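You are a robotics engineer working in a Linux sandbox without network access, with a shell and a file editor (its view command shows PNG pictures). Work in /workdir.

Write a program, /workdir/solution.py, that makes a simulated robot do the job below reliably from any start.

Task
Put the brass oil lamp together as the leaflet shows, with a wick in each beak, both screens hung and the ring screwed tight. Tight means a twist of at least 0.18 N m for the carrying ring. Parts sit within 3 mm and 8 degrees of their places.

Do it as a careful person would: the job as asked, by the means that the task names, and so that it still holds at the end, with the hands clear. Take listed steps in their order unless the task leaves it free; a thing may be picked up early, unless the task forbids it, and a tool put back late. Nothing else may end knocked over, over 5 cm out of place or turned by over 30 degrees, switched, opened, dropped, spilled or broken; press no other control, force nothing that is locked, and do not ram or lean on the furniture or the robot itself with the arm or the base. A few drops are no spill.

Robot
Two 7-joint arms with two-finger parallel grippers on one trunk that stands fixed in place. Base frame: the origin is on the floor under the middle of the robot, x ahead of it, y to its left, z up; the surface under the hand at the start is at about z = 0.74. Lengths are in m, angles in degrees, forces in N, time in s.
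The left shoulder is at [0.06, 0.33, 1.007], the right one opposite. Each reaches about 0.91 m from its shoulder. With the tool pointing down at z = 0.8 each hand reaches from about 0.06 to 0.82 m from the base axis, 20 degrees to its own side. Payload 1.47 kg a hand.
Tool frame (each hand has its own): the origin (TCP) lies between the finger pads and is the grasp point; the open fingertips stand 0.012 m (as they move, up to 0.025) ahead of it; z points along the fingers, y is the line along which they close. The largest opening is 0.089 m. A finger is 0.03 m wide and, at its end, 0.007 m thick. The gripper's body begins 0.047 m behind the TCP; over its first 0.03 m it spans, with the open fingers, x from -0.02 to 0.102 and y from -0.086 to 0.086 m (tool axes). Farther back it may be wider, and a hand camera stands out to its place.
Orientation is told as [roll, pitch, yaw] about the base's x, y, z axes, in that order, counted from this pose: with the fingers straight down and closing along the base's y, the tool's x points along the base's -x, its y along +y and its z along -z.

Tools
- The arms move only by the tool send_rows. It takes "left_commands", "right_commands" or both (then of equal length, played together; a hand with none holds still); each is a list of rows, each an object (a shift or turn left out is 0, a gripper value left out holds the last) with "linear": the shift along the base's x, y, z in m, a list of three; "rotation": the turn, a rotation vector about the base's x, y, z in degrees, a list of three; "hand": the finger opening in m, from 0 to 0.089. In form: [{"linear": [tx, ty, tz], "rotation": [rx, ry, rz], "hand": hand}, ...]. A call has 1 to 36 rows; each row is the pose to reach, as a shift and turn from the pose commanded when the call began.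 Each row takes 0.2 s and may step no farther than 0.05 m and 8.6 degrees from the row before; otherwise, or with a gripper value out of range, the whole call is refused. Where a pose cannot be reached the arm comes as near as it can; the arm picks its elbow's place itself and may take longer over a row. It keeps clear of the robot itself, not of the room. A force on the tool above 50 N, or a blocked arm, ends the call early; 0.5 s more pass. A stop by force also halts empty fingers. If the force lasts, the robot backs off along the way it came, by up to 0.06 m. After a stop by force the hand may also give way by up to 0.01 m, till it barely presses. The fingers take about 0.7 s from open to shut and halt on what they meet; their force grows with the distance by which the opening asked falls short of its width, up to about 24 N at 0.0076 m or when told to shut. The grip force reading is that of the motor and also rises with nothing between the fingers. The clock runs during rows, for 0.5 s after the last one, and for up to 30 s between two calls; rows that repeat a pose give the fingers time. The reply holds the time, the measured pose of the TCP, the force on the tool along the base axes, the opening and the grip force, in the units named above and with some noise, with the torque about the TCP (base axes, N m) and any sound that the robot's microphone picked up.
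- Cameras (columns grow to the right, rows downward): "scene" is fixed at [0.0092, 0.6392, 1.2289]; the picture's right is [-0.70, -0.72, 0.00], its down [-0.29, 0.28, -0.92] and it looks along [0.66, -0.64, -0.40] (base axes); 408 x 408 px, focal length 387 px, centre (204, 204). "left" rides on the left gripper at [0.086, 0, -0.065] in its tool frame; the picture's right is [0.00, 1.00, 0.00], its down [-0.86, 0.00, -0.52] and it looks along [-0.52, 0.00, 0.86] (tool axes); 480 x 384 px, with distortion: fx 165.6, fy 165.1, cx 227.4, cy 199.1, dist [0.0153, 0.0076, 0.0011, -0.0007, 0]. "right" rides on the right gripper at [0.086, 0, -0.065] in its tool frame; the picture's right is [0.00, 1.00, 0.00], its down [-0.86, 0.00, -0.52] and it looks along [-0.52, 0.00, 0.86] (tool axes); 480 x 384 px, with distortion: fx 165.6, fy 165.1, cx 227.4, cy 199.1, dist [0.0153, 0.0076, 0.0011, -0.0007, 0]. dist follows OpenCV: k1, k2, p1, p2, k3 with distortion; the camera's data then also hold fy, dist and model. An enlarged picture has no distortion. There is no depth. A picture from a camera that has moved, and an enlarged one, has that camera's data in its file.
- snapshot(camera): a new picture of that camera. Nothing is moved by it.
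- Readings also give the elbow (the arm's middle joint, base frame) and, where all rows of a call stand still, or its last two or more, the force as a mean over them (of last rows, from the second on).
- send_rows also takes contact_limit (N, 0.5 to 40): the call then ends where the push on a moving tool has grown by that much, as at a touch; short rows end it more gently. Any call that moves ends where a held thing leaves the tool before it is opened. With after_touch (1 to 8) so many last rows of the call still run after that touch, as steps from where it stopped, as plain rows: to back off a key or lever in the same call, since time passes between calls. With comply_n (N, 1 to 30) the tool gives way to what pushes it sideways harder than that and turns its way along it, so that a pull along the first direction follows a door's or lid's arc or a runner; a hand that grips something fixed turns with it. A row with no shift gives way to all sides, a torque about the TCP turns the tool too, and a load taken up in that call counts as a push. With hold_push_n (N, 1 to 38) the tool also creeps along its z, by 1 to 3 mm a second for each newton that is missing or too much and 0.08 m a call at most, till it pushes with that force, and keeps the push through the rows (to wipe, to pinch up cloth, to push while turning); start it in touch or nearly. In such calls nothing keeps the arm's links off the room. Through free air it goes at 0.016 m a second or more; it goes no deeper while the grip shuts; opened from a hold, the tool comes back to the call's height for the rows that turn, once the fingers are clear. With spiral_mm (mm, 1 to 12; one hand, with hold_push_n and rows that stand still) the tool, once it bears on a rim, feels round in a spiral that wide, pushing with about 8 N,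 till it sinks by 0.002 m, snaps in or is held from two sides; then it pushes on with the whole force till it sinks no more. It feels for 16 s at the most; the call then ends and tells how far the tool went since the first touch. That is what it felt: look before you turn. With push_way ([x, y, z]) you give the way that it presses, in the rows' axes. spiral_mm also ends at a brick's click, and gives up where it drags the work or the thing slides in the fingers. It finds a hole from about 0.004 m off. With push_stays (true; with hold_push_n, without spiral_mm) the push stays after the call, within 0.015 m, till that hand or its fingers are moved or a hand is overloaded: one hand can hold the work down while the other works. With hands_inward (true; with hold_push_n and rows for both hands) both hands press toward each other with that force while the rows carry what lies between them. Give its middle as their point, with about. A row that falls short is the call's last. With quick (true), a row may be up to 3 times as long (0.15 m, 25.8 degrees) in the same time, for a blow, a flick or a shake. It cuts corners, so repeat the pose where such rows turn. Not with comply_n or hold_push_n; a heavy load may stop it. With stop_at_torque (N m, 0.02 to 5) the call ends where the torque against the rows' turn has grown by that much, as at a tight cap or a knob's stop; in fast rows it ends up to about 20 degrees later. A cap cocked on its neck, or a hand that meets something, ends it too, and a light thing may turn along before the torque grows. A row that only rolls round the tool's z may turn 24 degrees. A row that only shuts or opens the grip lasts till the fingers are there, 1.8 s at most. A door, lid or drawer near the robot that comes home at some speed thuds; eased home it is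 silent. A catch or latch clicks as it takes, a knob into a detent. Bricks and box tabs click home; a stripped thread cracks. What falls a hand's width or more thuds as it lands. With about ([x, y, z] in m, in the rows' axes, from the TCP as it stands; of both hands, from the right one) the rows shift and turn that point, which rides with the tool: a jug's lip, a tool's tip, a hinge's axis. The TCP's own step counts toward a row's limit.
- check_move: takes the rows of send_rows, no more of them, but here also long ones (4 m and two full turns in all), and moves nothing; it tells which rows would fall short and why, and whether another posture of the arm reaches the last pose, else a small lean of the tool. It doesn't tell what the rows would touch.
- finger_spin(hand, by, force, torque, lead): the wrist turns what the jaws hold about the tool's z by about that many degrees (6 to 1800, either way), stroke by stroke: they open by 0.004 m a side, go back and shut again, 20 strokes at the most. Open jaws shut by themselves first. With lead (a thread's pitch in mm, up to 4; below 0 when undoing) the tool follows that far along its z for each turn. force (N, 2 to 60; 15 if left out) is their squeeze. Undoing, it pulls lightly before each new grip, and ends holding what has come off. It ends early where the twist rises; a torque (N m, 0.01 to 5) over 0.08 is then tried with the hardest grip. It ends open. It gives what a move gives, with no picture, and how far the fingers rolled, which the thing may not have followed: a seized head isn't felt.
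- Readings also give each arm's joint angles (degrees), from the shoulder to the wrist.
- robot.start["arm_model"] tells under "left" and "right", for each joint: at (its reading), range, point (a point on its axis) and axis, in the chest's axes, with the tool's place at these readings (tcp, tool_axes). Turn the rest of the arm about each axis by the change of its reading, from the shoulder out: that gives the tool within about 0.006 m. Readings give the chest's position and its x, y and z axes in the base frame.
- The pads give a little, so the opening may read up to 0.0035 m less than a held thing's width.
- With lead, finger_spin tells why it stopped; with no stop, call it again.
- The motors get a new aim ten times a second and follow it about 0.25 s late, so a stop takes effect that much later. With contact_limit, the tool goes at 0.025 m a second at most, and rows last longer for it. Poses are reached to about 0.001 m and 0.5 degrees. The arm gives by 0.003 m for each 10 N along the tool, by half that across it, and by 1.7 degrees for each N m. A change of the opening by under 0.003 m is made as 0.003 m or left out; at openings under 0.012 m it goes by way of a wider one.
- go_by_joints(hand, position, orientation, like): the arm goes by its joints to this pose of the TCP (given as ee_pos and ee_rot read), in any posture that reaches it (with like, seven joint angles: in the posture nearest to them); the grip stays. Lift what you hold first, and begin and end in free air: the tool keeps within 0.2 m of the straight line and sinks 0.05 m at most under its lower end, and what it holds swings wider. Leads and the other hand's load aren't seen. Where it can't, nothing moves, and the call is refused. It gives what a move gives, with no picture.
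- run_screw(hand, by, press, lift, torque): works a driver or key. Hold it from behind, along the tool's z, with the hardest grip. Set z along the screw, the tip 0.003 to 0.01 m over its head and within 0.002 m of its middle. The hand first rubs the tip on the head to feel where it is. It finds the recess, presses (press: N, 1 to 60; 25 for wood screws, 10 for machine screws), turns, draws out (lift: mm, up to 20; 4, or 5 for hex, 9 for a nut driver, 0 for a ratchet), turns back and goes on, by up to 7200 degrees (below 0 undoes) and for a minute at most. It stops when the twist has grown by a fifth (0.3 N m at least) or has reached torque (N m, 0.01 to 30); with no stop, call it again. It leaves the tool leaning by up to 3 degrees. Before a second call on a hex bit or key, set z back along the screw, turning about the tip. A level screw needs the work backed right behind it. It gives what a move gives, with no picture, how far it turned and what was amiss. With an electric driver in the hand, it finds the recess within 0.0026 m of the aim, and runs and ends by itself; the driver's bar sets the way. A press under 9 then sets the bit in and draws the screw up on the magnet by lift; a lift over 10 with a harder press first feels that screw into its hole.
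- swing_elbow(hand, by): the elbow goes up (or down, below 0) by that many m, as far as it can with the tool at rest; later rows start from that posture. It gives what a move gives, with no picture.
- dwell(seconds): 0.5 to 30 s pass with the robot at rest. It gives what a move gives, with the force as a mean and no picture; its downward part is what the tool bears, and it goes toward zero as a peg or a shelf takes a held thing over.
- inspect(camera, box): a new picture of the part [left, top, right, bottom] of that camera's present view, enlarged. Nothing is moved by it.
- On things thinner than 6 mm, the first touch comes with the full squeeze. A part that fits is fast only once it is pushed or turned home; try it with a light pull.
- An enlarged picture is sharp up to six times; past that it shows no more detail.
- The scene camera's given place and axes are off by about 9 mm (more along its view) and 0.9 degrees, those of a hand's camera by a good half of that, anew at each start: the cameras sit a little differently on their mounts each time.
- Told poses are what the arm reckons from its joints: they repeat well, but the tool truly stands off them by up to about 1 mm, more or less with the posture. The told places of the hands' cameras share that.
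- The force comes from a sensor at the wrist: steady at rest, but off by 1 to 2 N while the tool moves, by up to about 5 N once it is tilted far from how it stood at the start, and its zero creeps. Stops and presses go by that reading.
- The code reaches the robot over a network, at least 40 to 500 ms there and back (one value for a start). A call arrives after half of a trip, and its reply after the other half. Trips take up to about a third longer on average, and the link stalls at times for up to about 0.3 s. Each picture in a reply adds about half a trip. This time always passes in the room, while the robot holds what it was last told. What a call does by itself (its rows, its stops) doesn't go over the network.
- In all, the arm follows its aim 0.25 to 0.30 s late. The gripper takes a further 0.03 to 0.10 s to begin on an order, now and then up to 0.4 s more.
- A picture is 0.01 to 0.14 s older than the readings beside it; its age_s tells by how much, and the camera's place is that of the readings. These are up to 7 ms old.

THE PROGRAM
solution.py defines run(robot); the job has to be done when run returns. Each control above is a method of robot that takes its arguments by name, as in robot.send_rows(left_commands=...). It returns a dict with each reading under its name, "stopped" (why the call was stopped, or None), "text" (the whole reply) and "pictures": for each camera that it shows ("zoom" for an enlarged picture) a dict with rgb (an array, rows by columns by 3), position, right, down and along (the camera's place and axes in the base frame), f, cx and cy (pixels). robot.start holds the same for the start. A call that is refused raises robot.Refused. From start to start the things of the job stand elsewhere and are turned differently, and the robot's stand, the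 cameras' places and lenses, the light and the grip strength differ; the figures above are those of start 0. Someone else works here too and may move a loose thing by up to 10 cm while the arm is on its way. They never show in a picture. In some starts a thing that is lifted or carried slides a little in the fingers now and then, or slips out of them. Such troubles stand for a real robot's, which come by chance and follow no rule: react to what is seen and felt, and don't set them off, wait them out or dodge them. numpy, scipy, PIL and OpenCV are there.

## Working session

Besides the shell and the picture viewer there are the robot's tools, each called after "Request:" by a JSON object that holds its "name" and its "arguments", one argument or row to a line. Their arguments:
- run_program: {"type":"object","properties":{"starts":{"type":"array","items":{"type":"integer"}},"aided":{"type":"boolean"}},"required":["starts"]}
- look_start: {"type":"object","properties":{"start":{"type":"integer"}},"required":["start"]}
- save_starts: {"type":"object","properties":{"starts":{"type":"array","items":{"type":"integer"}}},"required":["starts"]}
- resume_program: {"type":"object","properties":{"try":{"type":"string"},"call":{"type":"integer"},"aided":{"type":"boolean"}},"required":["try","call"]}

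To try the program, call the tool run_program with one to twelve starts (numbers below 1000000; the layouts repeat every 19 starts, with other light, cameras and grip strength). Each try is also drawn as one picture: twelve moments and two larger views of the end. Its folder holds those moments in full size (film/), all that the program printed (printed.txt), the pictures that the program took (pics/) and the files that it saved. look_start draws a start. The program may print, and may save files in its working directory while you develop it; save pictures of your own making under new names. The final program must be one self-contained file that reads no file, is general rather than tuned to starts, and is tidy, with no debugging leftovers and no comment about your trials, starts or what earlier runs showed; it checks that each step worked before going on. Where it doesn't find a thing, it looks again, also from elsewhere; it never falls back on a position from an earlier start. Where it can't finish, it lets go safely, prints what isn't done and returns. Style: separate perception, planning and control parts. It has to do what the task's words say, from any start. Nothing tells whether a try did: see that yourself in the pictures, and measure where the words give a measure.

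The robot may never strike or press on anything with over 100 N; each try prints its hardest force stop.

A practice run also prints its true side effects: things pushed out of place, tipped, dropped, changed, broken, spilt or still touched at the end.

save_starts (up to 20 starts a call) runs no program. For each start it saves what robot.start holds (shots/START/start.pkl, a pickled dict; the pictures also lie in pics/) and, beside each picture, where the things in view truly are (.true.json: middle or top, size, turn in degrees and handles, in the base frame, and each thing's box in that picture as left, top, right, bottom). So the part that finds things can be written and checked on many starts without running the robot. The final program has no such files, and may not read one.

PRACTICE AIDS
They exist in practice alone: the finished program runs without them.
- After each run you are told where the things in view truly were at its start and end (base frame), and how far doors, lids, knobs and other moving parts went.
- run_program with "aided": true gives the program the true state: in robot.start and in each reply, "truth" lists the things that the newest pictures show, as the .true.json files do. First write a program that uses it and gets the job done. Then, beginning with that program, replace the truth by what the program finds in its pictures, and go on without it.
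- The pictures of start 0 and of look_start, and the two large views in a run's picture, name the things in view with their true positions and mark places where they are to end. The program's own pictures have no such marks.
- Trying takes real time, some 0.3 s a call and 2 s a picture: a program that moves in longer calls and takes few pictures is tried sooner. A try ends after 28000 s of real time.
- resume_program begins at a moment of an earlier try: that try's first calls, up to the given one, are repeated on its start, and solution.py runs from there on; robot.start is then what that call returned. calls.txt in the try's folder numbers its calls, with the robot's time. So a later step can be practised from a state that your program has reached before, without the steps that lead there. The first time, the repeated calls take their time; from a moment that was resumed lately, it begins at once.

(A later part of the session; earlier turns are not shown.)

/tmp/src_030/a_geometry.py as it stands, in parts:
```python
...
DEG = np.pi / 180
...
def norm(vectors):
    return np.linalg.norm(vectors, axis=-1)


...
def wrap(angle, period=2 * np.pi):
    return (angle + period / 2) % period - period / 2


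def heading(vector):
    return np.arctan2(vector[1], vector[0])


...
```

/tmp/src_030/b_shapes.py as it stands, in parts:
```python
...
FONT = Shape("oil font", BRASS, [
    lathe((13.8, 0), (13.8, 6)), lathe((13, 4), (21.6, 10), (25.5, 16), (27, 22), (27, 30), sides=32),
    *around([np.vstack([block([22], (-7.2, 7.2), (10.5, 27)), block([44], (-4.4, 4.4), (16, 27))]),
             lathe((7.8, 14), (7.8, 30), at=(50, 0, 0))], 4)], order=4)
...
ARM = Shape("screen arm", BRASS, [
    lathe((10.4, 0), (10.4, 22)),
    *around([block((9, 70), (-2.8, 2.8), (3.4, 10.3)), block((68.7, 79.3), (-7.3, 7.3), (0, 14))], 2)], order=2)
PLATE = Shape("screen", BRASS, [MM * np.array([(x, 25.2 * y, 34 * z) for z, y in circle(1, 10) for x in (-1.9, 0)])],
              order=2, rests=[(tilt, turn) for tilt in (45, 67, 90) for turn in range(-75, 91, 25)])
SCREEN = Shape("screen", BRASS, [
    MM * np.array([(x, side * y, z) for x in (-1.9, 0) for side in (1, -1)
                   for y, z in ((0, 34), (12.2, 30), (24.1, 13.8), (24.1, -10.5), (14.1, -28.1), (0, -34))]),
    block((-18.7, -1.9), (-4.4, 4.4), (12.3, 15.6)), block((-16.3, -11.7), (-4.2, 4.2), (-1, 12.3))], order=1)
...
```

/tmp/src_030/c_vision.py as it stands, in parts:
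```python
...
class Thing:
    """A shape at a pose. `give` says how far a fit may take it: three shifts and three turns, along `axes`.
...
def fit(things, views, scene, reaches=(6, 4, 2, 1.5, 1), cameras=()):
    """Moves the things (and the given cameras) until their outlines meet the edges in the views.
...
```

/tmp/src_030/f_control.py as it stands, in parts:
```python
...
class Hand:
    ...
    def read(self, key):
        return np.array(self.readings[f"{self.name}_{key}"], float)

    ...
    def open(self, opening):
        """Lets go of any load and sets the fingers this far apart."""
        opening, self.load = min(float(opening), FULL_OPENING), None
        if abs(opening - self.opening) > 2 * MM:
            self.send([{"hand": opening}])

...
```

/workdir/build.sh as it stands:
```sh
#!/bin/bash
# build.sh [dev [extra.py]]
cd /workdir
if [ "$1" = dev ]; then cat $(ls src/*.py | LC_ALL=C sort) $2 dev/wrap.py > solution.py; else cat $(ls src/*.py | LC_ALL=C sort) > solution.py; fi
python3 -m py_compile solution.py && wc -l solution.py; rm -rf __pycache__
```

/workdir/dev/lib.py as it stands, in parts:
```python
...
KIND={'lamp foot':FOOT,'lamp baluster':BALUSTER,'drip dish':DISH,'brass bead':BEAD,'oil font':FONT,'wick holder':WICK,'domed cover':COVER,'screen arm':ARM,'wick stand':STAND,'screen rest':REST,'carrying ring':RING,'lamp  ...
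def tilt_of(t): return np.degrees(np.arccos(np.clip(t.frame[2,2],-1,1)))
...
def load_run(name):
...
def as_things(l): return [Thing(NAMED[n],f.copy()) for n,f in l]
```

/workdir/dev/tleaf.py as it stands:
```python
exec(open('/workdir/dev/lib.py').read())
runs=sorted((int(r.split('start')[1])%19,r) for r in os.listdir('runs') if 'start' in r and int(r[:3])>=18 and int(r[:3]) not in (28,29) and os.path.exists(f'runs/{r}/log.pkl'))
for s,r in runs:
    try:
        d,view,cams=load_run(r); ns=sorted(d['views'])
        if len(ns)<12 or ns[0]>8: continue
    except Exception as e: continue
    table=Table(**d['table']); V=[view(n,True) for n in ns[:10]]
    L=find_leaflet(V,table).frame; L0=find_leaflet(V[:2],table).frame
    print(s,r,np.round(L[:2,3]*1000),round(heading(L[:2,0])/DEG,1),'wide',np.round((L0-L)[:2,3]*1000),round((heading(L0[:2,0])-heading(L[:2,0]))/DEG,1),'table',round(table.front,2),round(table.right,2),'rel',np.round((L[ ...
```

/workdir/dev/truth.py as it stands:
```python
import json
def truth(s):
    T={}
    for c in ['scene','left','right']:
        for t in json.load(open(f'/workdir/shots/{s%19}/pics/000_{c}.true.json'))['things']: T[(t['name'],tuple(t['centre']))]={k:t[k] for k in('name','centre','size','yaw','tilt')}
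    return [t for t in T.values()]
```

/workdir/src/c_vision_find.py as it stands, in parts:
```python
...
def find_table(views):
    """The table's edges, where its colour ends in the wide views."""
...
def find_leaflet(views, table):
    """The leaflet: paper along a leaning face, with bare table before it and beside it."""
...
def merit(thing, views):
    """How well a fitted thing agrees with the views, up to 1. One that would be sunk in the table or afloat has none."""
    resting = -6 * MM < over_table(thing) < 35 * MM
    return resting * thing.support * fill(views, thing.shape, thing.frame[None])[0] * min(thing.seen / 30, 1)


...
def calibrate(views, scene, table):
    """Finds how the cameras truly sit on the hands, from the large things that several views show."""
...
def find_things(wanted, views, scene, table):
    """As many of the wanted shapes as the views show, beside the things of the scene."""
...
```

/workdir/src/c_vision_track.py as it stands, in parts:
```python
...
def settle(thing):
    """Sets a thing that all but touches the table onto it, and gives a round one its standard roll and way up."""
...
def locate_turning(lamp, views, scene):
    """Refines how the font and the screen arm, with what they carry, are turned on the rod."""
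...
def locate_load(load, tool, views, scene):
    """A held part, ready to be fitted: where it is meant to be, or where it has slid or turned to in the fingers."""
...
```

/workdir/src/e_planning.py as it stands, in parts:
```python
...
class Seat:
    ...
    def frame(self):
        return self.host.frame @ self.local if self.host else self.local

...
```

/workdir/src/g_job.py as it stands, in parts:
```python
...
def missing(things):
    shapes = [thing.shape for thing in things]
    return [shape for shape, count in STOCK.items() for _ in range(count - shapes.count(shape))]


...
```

```bash
cd /workdir; export OMP_NUM_THREADS=1 OPENBLAS_NUM_THREADS=1; cat > dev/tturn.py <<'EOF'
# tturn.py RUNS : replays locate_load / locate_turning and tells yaw errors of font and arm against the truth
exec(open('/workdir/dev/lib.py').read())
def yaw_err(v,t):
    tr=[x for x in v['truth'] or [] if KIND.get(x['name']) is t.shape and 'centre' in x]
    return round(wrap(heading(t.frame[:2,0])-tr[0]['yaw']*DEG,2*np.pi/t.shape.order)/DEG,1) if tr else None
for run in sys.argv[1:]:
    d,view,_=load_run(run); worst=0; t0=time.time()
    for k,r in enumerate(d['log']):
        if r['kind']!='locate': continue
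        after=as_things(r['after']); v=d['views'][r['views'][0]]; V=[view(n) for n in r['views']]
        if len(V)>2: continue
        for x,c in zip(V,r['corr']): x.told=c; x.camera=replace(x.camera,correction=np.eye(4))
        lamp=[after[i] for i in r['lamp']]; p=after[r['part']]
        if r['part'] not in r['lamp'] and p.shape in (FONT,ARM):
            sc=as_things(v['things']); load=[x for x in sc if x.shape is p.shape][0]
            h=locate_load(load,v['tool'],V,sc); e0,e1=yaw_err(v,load),yaw_err(v,h)
            if e0!=e1 or (e1 and abs(e1)>3): print(run,k,'held',p.shape.name,e0,'->',e1,round(h.support,2),h.seen)
        hosts=[t for t in lamp if t.shape in (FONT,ARM)]; e0=[yaw_err(v,t) for t in hosts]
        locate_turning(lamp,V,after); e1=[yaw_err(v,t) for t in hosts]
        if any(a is not None and (abs(a-b)>1.5 or abs(b)>3) for a,b in zip(e0,e1)): print(run,k,'lamp',e0,'->',e1)
    print(run,'done',round(time.time()-t0),flush=True)
EOF
(python3 dev/tturn.py 030_start56 030_start23 030_start25 027_start20 > /tmp/o1.txt 2>&1 &) ; python3 dev/tturn.py 030_start42 027_start28 027_start31 027_start37 023_start11 023_start13 2>&1 | tail -30; sleep 5; cat /tmp/o1.txt | cut -c1-150 | awk 'NR<14 || /done/ || !/start56/'
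```

```text
030_start42 56 held screen arm 4.9 -> 0.5 0.83 174
030_start42 done 2
027_start28 69 lamp [np.float64(12.6), np.float64(12.6)] -> [np.float64(9.8), np.float64(9.1)]
027_start28 done 4
027_start31 done 5
027_start37 59 lamp [np.float64(-0.5), np.float64(-3.3)] -> [np.float64(-0.5), np.float64(-3.3)]
027_start37 done 4
023_start11 50 held screen arm -1.3 -> 0.6 0.83 181
023_start11 done 5
023_start13 done 5
030_start56 50 held screen arm 8.2 -> -0.3 0.71 143
030_start56 51 held screen arm 8.2 -> -0.0 0.81 134
030_start56 52 lamp [np.float64(0.1), np.float64(10.0)] -> [np.float64(0.1), np.float64(0.4)]
030_start56 60 lamp [np.float64(0.2), np.float64(9.7)] -> [np.float64(0.2), np.float64(0.5)]
030_start56 61 lamp [np.float64(0.2), np.float64(9.7)] -> [np.float64(0.2), np.float64(0.4)]
030_start56 62 lamp [np.float64(0.3), np.float64(9.1)] -> [np.float64(0.3), np.float64(-0.0)]
030_start56 63 lamp [np.float64(0.3), np.float64(9.3)] -> [np.float64(0.3), np.float64(0.0)]
030_start56 64 lamp [np.float64(0.3), np.float64(10.3)] -> [np.float64(0.3), np.float64(10.3)]
030_start56 done 9
030_start23 done 4
030_start25 done 4
027_start20 done 8
```

```bash
cd /workdir; export OMP_NUM_THREADS=1 OPENBLAS_NUM_THREADS=1; (timeout 560 python3 dev/tplan.py 0 1 2 3 4 5 6 7 8 > /tmp/p1.txt 2>&1 &); timeout 560 python3 dev/tplan.py 9 10 11 12 13 14 15 16 17 18 > /tmp/p2.txt 2>&1; sleep 3; cat /tmp/p1.txt /tmp/p2.txt | cut -c1-420
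```

```text
0 site [0.47 0.03] aside ['oil font'] l0/0.0/0.0 shift ('r', 0.2) 0.032 | bal:l1/0.7/0.1 dis:r0/0.2/0.1 bea:l0/0.1/0.1 fon:l0/0.0/0.7 hol:r0/0.0/0.0 hol:r0/0.2/0.0 hol:r0/0.5/0.0 hol:r6/0.4/0.6 cov:l0/0.0/0.0 arm:r0/0.0/0.0 scr:r4/0.0/0.2 scr:r4/0.0/0.3 rin:r2/0.1>0/0.7/0.0 t=20
1 site [0.37 0.  ] aside [] shift ('r', 0.0) 0.046 | bal:l1/0.0/0.0 dis:l0/0.2/0.1 bea:l0/0.2/0.1 fon:r0/0.0/0.7 hol:r0/0.0/0.0 hol:l0/0.0/0.0 hol:l0/0.0/0.0 hol:l7/1.5/0.5 cov:l0/0.0/0.0 arm:l0/0.0/0.0 scr:r4/0.4/0.2 scr:r13/0.5/0.4 rin:r3/0.0>0/0.6/0.0 t=33
2 site [0.51 0.01] aside ['drip dish'] r0/0.2/0.1 shift ('r', 0.2) 0.008 | bal:l1/0.0/0.1 dis:r0/0.2/0.1 bea:r0/0.1/0.1 fon:l0/0.0/0.7 hol:r0/0.0/0.0 hol:l0/0.0/0.0 hol:r0/0.0/0.0 hol:l0/0.0/0.0 cov:l2/0.4/0.4 arm:r0/0.0/0.0 scr:r6/0.1/0.2 scr:r7/0.5/1.1 rin:r3/0.6>0/0.8/0.0 t=23
3 site [ 0.43 -0.03] aside [] shift ('r', 0.0) 0.008 | bal:l1/0.0/0.1 dis:r0/0.2/0.1 bea:r0/0.1/0.1 fon:l0/0.0/0.7 hol:r0/0.0/0.0 hol:r0/0.0/0.0 hol:r0/0.0/0.0 hol:r0/0.0/0.0 cov:l2/0.3/0.4 arm:l0/0.0/0.0 scr:r4/0.2/0.2 scr:r10/0.9/0.2 rin:r3/0.0>0/0.8/0.0 t=19
4 site [ 0.41 -0.09] aside [] shift ('r', 0.0) 0.008 | bal:l1/0.1/0.1 dis:l0/0.2/0.1 bea:l0/0.1/0.1 fon:l0/0.0/0.7 hol:r0/0.0/0.0 hol:r0/0.0/0.0 hol:r0/0.0/0.0 hol!CLEAR(screen):r4/0.2/0.0 hol:r6/0.5/0.5 cov:l2/0.4/0.4 arm:r0/0.0/0.0 scr:r4/0.0/0.2 scr:r70/1.1>12/0.8/0.3 rin:r3/0.0>0/0.7/0.0 t=30
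5 site [0.49 0.01] aside [] shift ('r', 0.0) 0.008 | bal:r1/0.0/0.1 dis:r0/0.2/0.1 bea:r0/0.1/0.1 fon:l0/0.9/0.7 hol:r0/0.0/0.0 hol:l0/0.0/0.0 hol:r0/0.0/0.0 hol:l3/0.7/0.4 cov:l0/0.0/0.0 arm:l0/0.0/0.0 scr:r4/0.1/0.2 scr:r4/0.4/0.2 rin:l5/0.4>0/0.8/0.0 t=29
6 site [0.37 0.08] aside [] shift ('r', 0.0) 0.034 | bal:l1/0.1/0.0 dis:r0/0.2/0.1 bea:r0/0.2/0.1 fon:r0/0.0/0.7 hol:r0/0.0/0.0 hol:r0/0.0/0.0 hol:r0/0.0/0.0 hol:r0/0.0/0.0 cov:l0/0.0/0.0 arm:l0/0.0/0.0 scr:r5/0.4/0.1 scr!CLEAR(screen):r56/1.6/1.1 scr!CLEAR(screen):r6/0.1/0.0 scr:r13/1.0/0.4 rin:l3/0.6>1/0.8/0.0 t=63
7 site [0.5  0.01] aside [] shift ('r', 0.3) 0.008 | bal:l1/0.0/0.1 dis:l0/0.2/0.1 bea:r0/0.2/0.1 fon:l0/0.0/0.7 hol:r0/0.0/0.0 hol:l0/0.0/0.0 hol:r0/0.0/0.0 hol:r0/1.0/0.0 cov:l0/0.9/0.0 arm:r0/0.0/0.0 scr:r4/0.5/0.2 scr:l4/0.2/0.5 rin:r3/0.0>1/0.9/0.0 t=19
8 site [0.47 0.03] aside [] shift ('r', 0.0) 0.034 | bal:r1/0.1/0.1 dis:l0/0.2/0.1 bea:l0/0.1/0.1 fon:l0/0.0/0.7 hol:r0/0.0/0.0 hol:r0/0.0/0.0 hol:r0/0.0/0.0 hol:r0/0.3/0.0 cov:l0/0.0/0.0 arm:l0/0.0/0.0 scr:l12/0.5/0.4 scr:r4/0.8/0.2 rin:r2/0.0>0/0.7/0.0 t=14
9 site [ 0.45 -0.08] aside [] | bal:r1/0.1/0.0 dis:r0/0.2/0.1 bea:r0/0.1/0.1 fon:l0/0.0/0.7 hol:r0/0.0/0.0 hol:l0/0.0/0.0 hol:l0/0.0/0.0 hol:r0/0.0/0.0 cov:r0/0.0/0.0 arm:r0/0.2/0.0 scr:r4/0.1/0.2 scr:r64/1.1>48/0.9/1.4 rin:r2/0.0>0/0.7/0.0 t=31
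10 site [0.48 0.  ] aside ['cover'] l0/0.0/0.0 shift ('r', 0.0) 0.008 | bal:l1/0.0/0.1 dis:r0/0.2/0.1 bea:r0/0.1/0.1 fon:l0/0.3/0.7 hol:l0/0.0/0.0 hol:l0/0.0/0.0 hol:r0/0.0/0.0 hol:r0/0.0/0.0 cov:l0/0.0/0.0 arm:r0/0.0/0.0 scr:r7/0.3/0.2 scr!CLEAR(screen):r20/1.3/0.4 scr:r4/0.0/0.2 rin:r2/0.0>0/0.9/0.0 t=44
11 site [0.42 0.02] aside [] shift ('l', 0.0) 0.008 | bal:r1/0.0/0.1 dis:l0/0.2/0.1 bea:r0/0.1/0.1 fon:l0/0.0/0.7 hol:l0/0.0/0.0 hol:r0/0.2/0.0 hol:r0/0.4/0.0 hol:r0/0.5/0.0 cov:r2/0.3/0.4 arm:r0/0.0/0.0 scr:l64/0.6>25/1.0/0.6 scr!CLEAR(screen):r20/1.4/0.4 scr:r4/0.0/0.8 rin:r3/0.0>0/0.6/0.0 t=35
12 site [ 0.48 -0.04] aside [] shift ('r', 0.0) 0.008 | bal:l1/0.0/0.1 dis:l0/0.2/0.1 bea:r0/0.1/0.1 fon:l0/0.4/0.7 hol:r0/0.0/0.0 hol:l0/0.0/0.0 hol:l0/0.0/0.0 hol:r2/0.9/0.4 cov:l0/0.0/0.0 arm:r0/0.0/0.0 scr:r4/0.1/0.2 scr:r65/0.5>48/0.9/1.4 rin:r2/0.0>0/0.9/0.0 t=33
13 site [0.41 0.12] aside ['cover'] r0/0.0/0.0 shift ('r', 0.2) 0.041 | bal:l1/0.0/0.0 dis:r0/0.2/0.1 bea:l0/0.2/0.1 fon:l0/0.0/0.7 hol:r0/0.0/0.0 hol:r0/0.0/0.0 hol:l0/0.0/0.0 hol:l0/0.0/0.0 cov:r0/0.0/0.0 arm:r0/0.0/0.0 scr:r5/0.4/0.1 scr:r77/1.2>0/1.0/1.0 rin:r2/0.0>1/0.7/0.0 t=42
14 site [ 0.52 -0.02] aside [] shift ('r', 0.0) 0.008 | bal:l1/0.0/0.1 dis:r0/0.2/0.1 bea:r0/0.3/0.1 fon:l0/0.0/0.7 hol:r0/0.0/0.0 hol:r0/0.1/0.0 hol:r0/0.4/0.0 hol:l0/1.5/0.0 cov:l4/0.6/0.5 arm:r0/0.0/0.0 scr:r21/1.4/0.6 scr:r64/0.4>48/1.1/1.4 rin:r2/0.0>1/0.7/0.0 t=32
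15 site [ 0.35 -0.14] aside [] | bal:r1/0.0/0.0 dis:l0/0.2/0.1 bea:l0/0.1/0.1 fon:l0/0.0/0.7 hol:l0/0.0/0.0 hol:l0/0.0/0.0 hol:r0/0.0/0.0 hol:l2/0.5/0.4 cov:l0/0.0/0.0 arm:r0/0.7/0.0 scr:r4/0.0/0.2 scr:r75/1.5>12/0.8/0.3 rin:r3/0.0>0/0.7/0.0 t=33
16 site [0.42 0.03] aside [] shift ('r', 0.0) 0.050 | bal:l1/0.1/0.0 dis:r0/0.2/0.1 bea:l0/0.1/0.1 fon:l0/0.0/0.7 hol:r0/0.0/0.0 hol:r0/0.5/0.0 hol:r0/0.6/0.0 hol:r0/0.6/0.0 cov:l2/0.4/0.4 arm:r0/0.7/0.0 scr:r7/0.7/0.2 scr:r68/0.9>26/0.6/0.9 rin:r3/0.0>0/0.6/0.0 t=31
17 site [0.48 0.  ] aside ['oil font'] l0/0.0/0.0 shift ('r', 0.2) 0.008 | bal:l1/0.0/0.1 dis:r0/0.2/0.1 bea:r0/0.1/0.1 fon:l0/0.0/0.7 hol:r0/0.0/0.0 hol:r0/0.0/0.0 hol:l0/0.0/0.0 hol:r5/1.7/0.6 cov:l0/0.0/0.0 arm:r0/0.0/0.0 scr:r4/0.2/0.2 scr:r76/1.1>0/1.3/0.0 rin:r2/0.0>0/0.7/0.0 t=33
18 site [ 0.43 -0.05] aside [] shift ('r', 0.0) 0.032 | bal:r1/0.0/0.0 dis:l0/0.2/0.1 bea:r0/0.2/0.1 fon:l0/0.0/0.7 hol:r0/0.0/0.0 hol:r0/0.0/0.0 hol:l0/0.0/0.0 hol:l0/0.0/0.0 cov:l2/0.3/0.4 arm:r0/0.1/0.0 scr:r4/0.2/0.2 scr!CLEAR(None):NONE rin:r2/0.0>0/0.6/0.0 t=26
```

```bash
cd /workdir; export OMP_NUM_THREADS=1 OPENBLAS_NUM_THREADS=1; cat > dev/tfirst.py <<'EOF'
# tfirst.py RUNS : replays first_look on logged views and lists what is off against the truth
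exec(open('/workdir/dev/lib.py').read())
for run in sys.argv[1:]:
    d,view,cams=load_run(run); ns=sorted(d['views']); t0=time.time()
    first=[n for n in ns if len(d['views'][n]['things'])<=2]
    A=[view(n,True) for n in first]; wide,views=A[:2],A[2:]
    for c in cams.values(): c.correction=np.eye(4)
    table=find_table(wide); calibrate(views,[find_leaflet(wide+views,table)],table); scene=[find_leaflet(wide+views,table)]
    th=find_things(missing([]),views,scene,table); fit(th,views,th+scene,(2,1.5,1,1),list(cams.values())); th=[settle(t) for t in th]
    truth={}
    for v in views:
        for t in v.truth or []:
            if t['name'] in KIND and 'centre' in t: truth[t['name'],tuple(np.round(t['centre'],2))]=t
    out=[]
    for t in th:
        c=[x for x in truth.values() if KIND[x['name']] is t.shape]
        if not c: continue
        x=min(c,key=lambda x:norm(t.middle-x['centre'])); e=norm(t.middle-x['centre'])*1000; m=merit(Thing(PLATE if t.shape is SCREEN else t.shape,t.frame,support=t.support,seen=t.seen),views)
        if e>3.5 or abs(tilt_of(t)-x.get('tilt',0))>8 or m<.7: out.append(f"{t.shape.name} e{e:.1f} t{tilt_of(t):.0f}/{x.get('tilt')} m{m:.2f}")
    print(run,len(views),'missing',[s.name for s in missing(th)],out,f'{time.time()-t0:.0f}s',flush=True)
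EOF
R=$(ls runs | grep -E "^0(2[1-7]|30)_start" | while read r; do [ -f runs/$r/log.pkl ] && echo $r; done); (timeout 570 python3 dev/tfirst.py $(echo "$R" | sed -n '1~2p') > /tmp/p1.txt 2>&1 &); timeout 570 python3 dev/tfirst.py $(echo "$R" | sed -n '2~2p') > /tmp/p2.txt 2>&1; sleep 10; sort /tmp/p1.txt /tmp/p2.txt | cut -c1-220
```

```text
021_start4 8 missing [] ['screen rest e2.0 t0/0 m0.67', 'screen e1.0 t89/90 m0.61', 'wick holder e1.2 t0/0 m0.70'] 24s
021_start5 8 missing [] ['oil font e3.1 t0/0 m0.68', 'wick holder e0.7 t0/0 m0.67', 'wick holder e1.3 t0/0 m0.60', 'wick holder e0.9 t0/0 m0.61'] 20s
021_start7 8 missing [] [] 21s
021_start9 8 missing [] ['screen rest e0.9 t0/0 m0.63', 'wick holder e0.8 t0/0 m0.66'] 22s
022_start10 8 missing [] ['screen rest e0.7 t0/0 m0.63', 'oil font e1.7 t0/0 m0.69', 'screen e0.8 t134/133 m0.61', 'bead e0.9 t0/0 m0.64'] 25s
022_start18 8 missing [] ['wick holder e1.4 t0/0 m0.68', 'wick holder e0.8 t0/0 m0.69'] 23s
022_start6 8 missing [] [] 23s
022_start8 8 missing [] ['wick holder e0.1 t0/0 m0.66'] 26s
023_start11 8 missing [] ['screen rest e0.4 t0/0 m0.61', 'oil font e1.6 t0/0 m0.67'] 29s
023_start12 8 missing [] ['screen rest e1.1 t0/0 m0.65'] 27s
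023_start13 8 missing [] ['screen e1.2 t133/133 m0.53'] 26s
023_start14 8 missing [] ['wick holder e0.2 t0/0 m0.70', 'wick holder e0.9 t0/0 m0.69', 'wick holder e1.5 t0/0 m0.61'] 24s
024_start15 8 missing [] ['wick holder e1.3 t0/0 m0.61', 'screen e0.4 t134/133 m0.69'] 28s
024_start16 8 missing [] ['screen rest e0.3 t0/0 m0.63', 'oil font e1.7 t0/0 m0.67', 'wick holder e0.4 t0/0 m0.69', 'wick holder e0.2 t0/0 m0.64', 'wick holder e0.5 t0/0 m0.60', 'wick holder e0.8 t0/0 m0.60'] 20s
025_start0 8 missing [] ['wick holder e0.8 t0/0 m0.68'] 24s
025_start17 8 missing [] ['cover e0.4 t0/0 m0.67', 'screen arm e3.7 t0/0 m0.95', 'wick holder e1.0 t99/97 m0.65', 'wick holder e3.0 t0/0 m0.65'] 20s
026_start1 8 missing [] [] 24s
026_start4 8 missing [] ['screen rest e2.0 t0/0 m0.67', 'screen e0.7 t89/90 m0.66'] 24s
026_start6 8 missing [] ['screen rest e0.6 t0/0 m0.68'] 23s
026_start9 8 missing [] ['screen rest e0.9 t0/0 m0.63', 'wick holder e0.6 t0/0 m0.59'] 21s
027_start20 8 missing [] [] 25s
027_start23 8 missing [] ['screen rest e1.7 t0/0 m0.65', 'screen e1.7 t90/90 m0.63', 'bead e0.9 t0/0 m0.59', 'wick holder e2.0 t0/0 m0.60', 'wick holder e1.5 t0/0 m0.61'] 26s
027_start25 8 missing [] ['wick holder e0.8 t0/0 m0.62'] 22s
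027_start28 8 missing [] ['screen rest e0.3 t0/0 m0.64', 'wick holder e0.4 t0/0 m0.61'] 22s
027_start31 8 missing [] ['screen rest e1.5 t0/0 m0.68', 'wick holder e1.8 t0/0 m0.66'] 24s
027_start37 8 missing [] [] 23s
030_start23 8 missing [] ['screen rest e1.7 t0/0 m0.64', 'screen e1.6 t89/90 m0.64', 'bead e1.3 t0/0 m0.54', 'wick holder e2.0 t0/0 m0.67', 'wick holder e1.6 t0/0 m0.63'] 26s
030_start25 8 missing [] ['carrying ring e1.7 t100/100 m0.69', 'wick holder e0.9 t0/0 m0.67', 'wick holder e0.8 t0/0 m0.65'] 24s
030_start56 8 missing [] ['wick holder e1.9 t0/0 m0.70'] 26s
```

```bash
cd /workdir; grep start42 /tmp/p1.txt /tmp/p2.txt; ./build.sh dev
```

```text
/tmp/p1.txt:030_start42 8 missing [] ['screen rest e1.3 t0/0 m0.67', 'screen e0.3 t90/90 m0.65'] 25s
2576 solution.py
```

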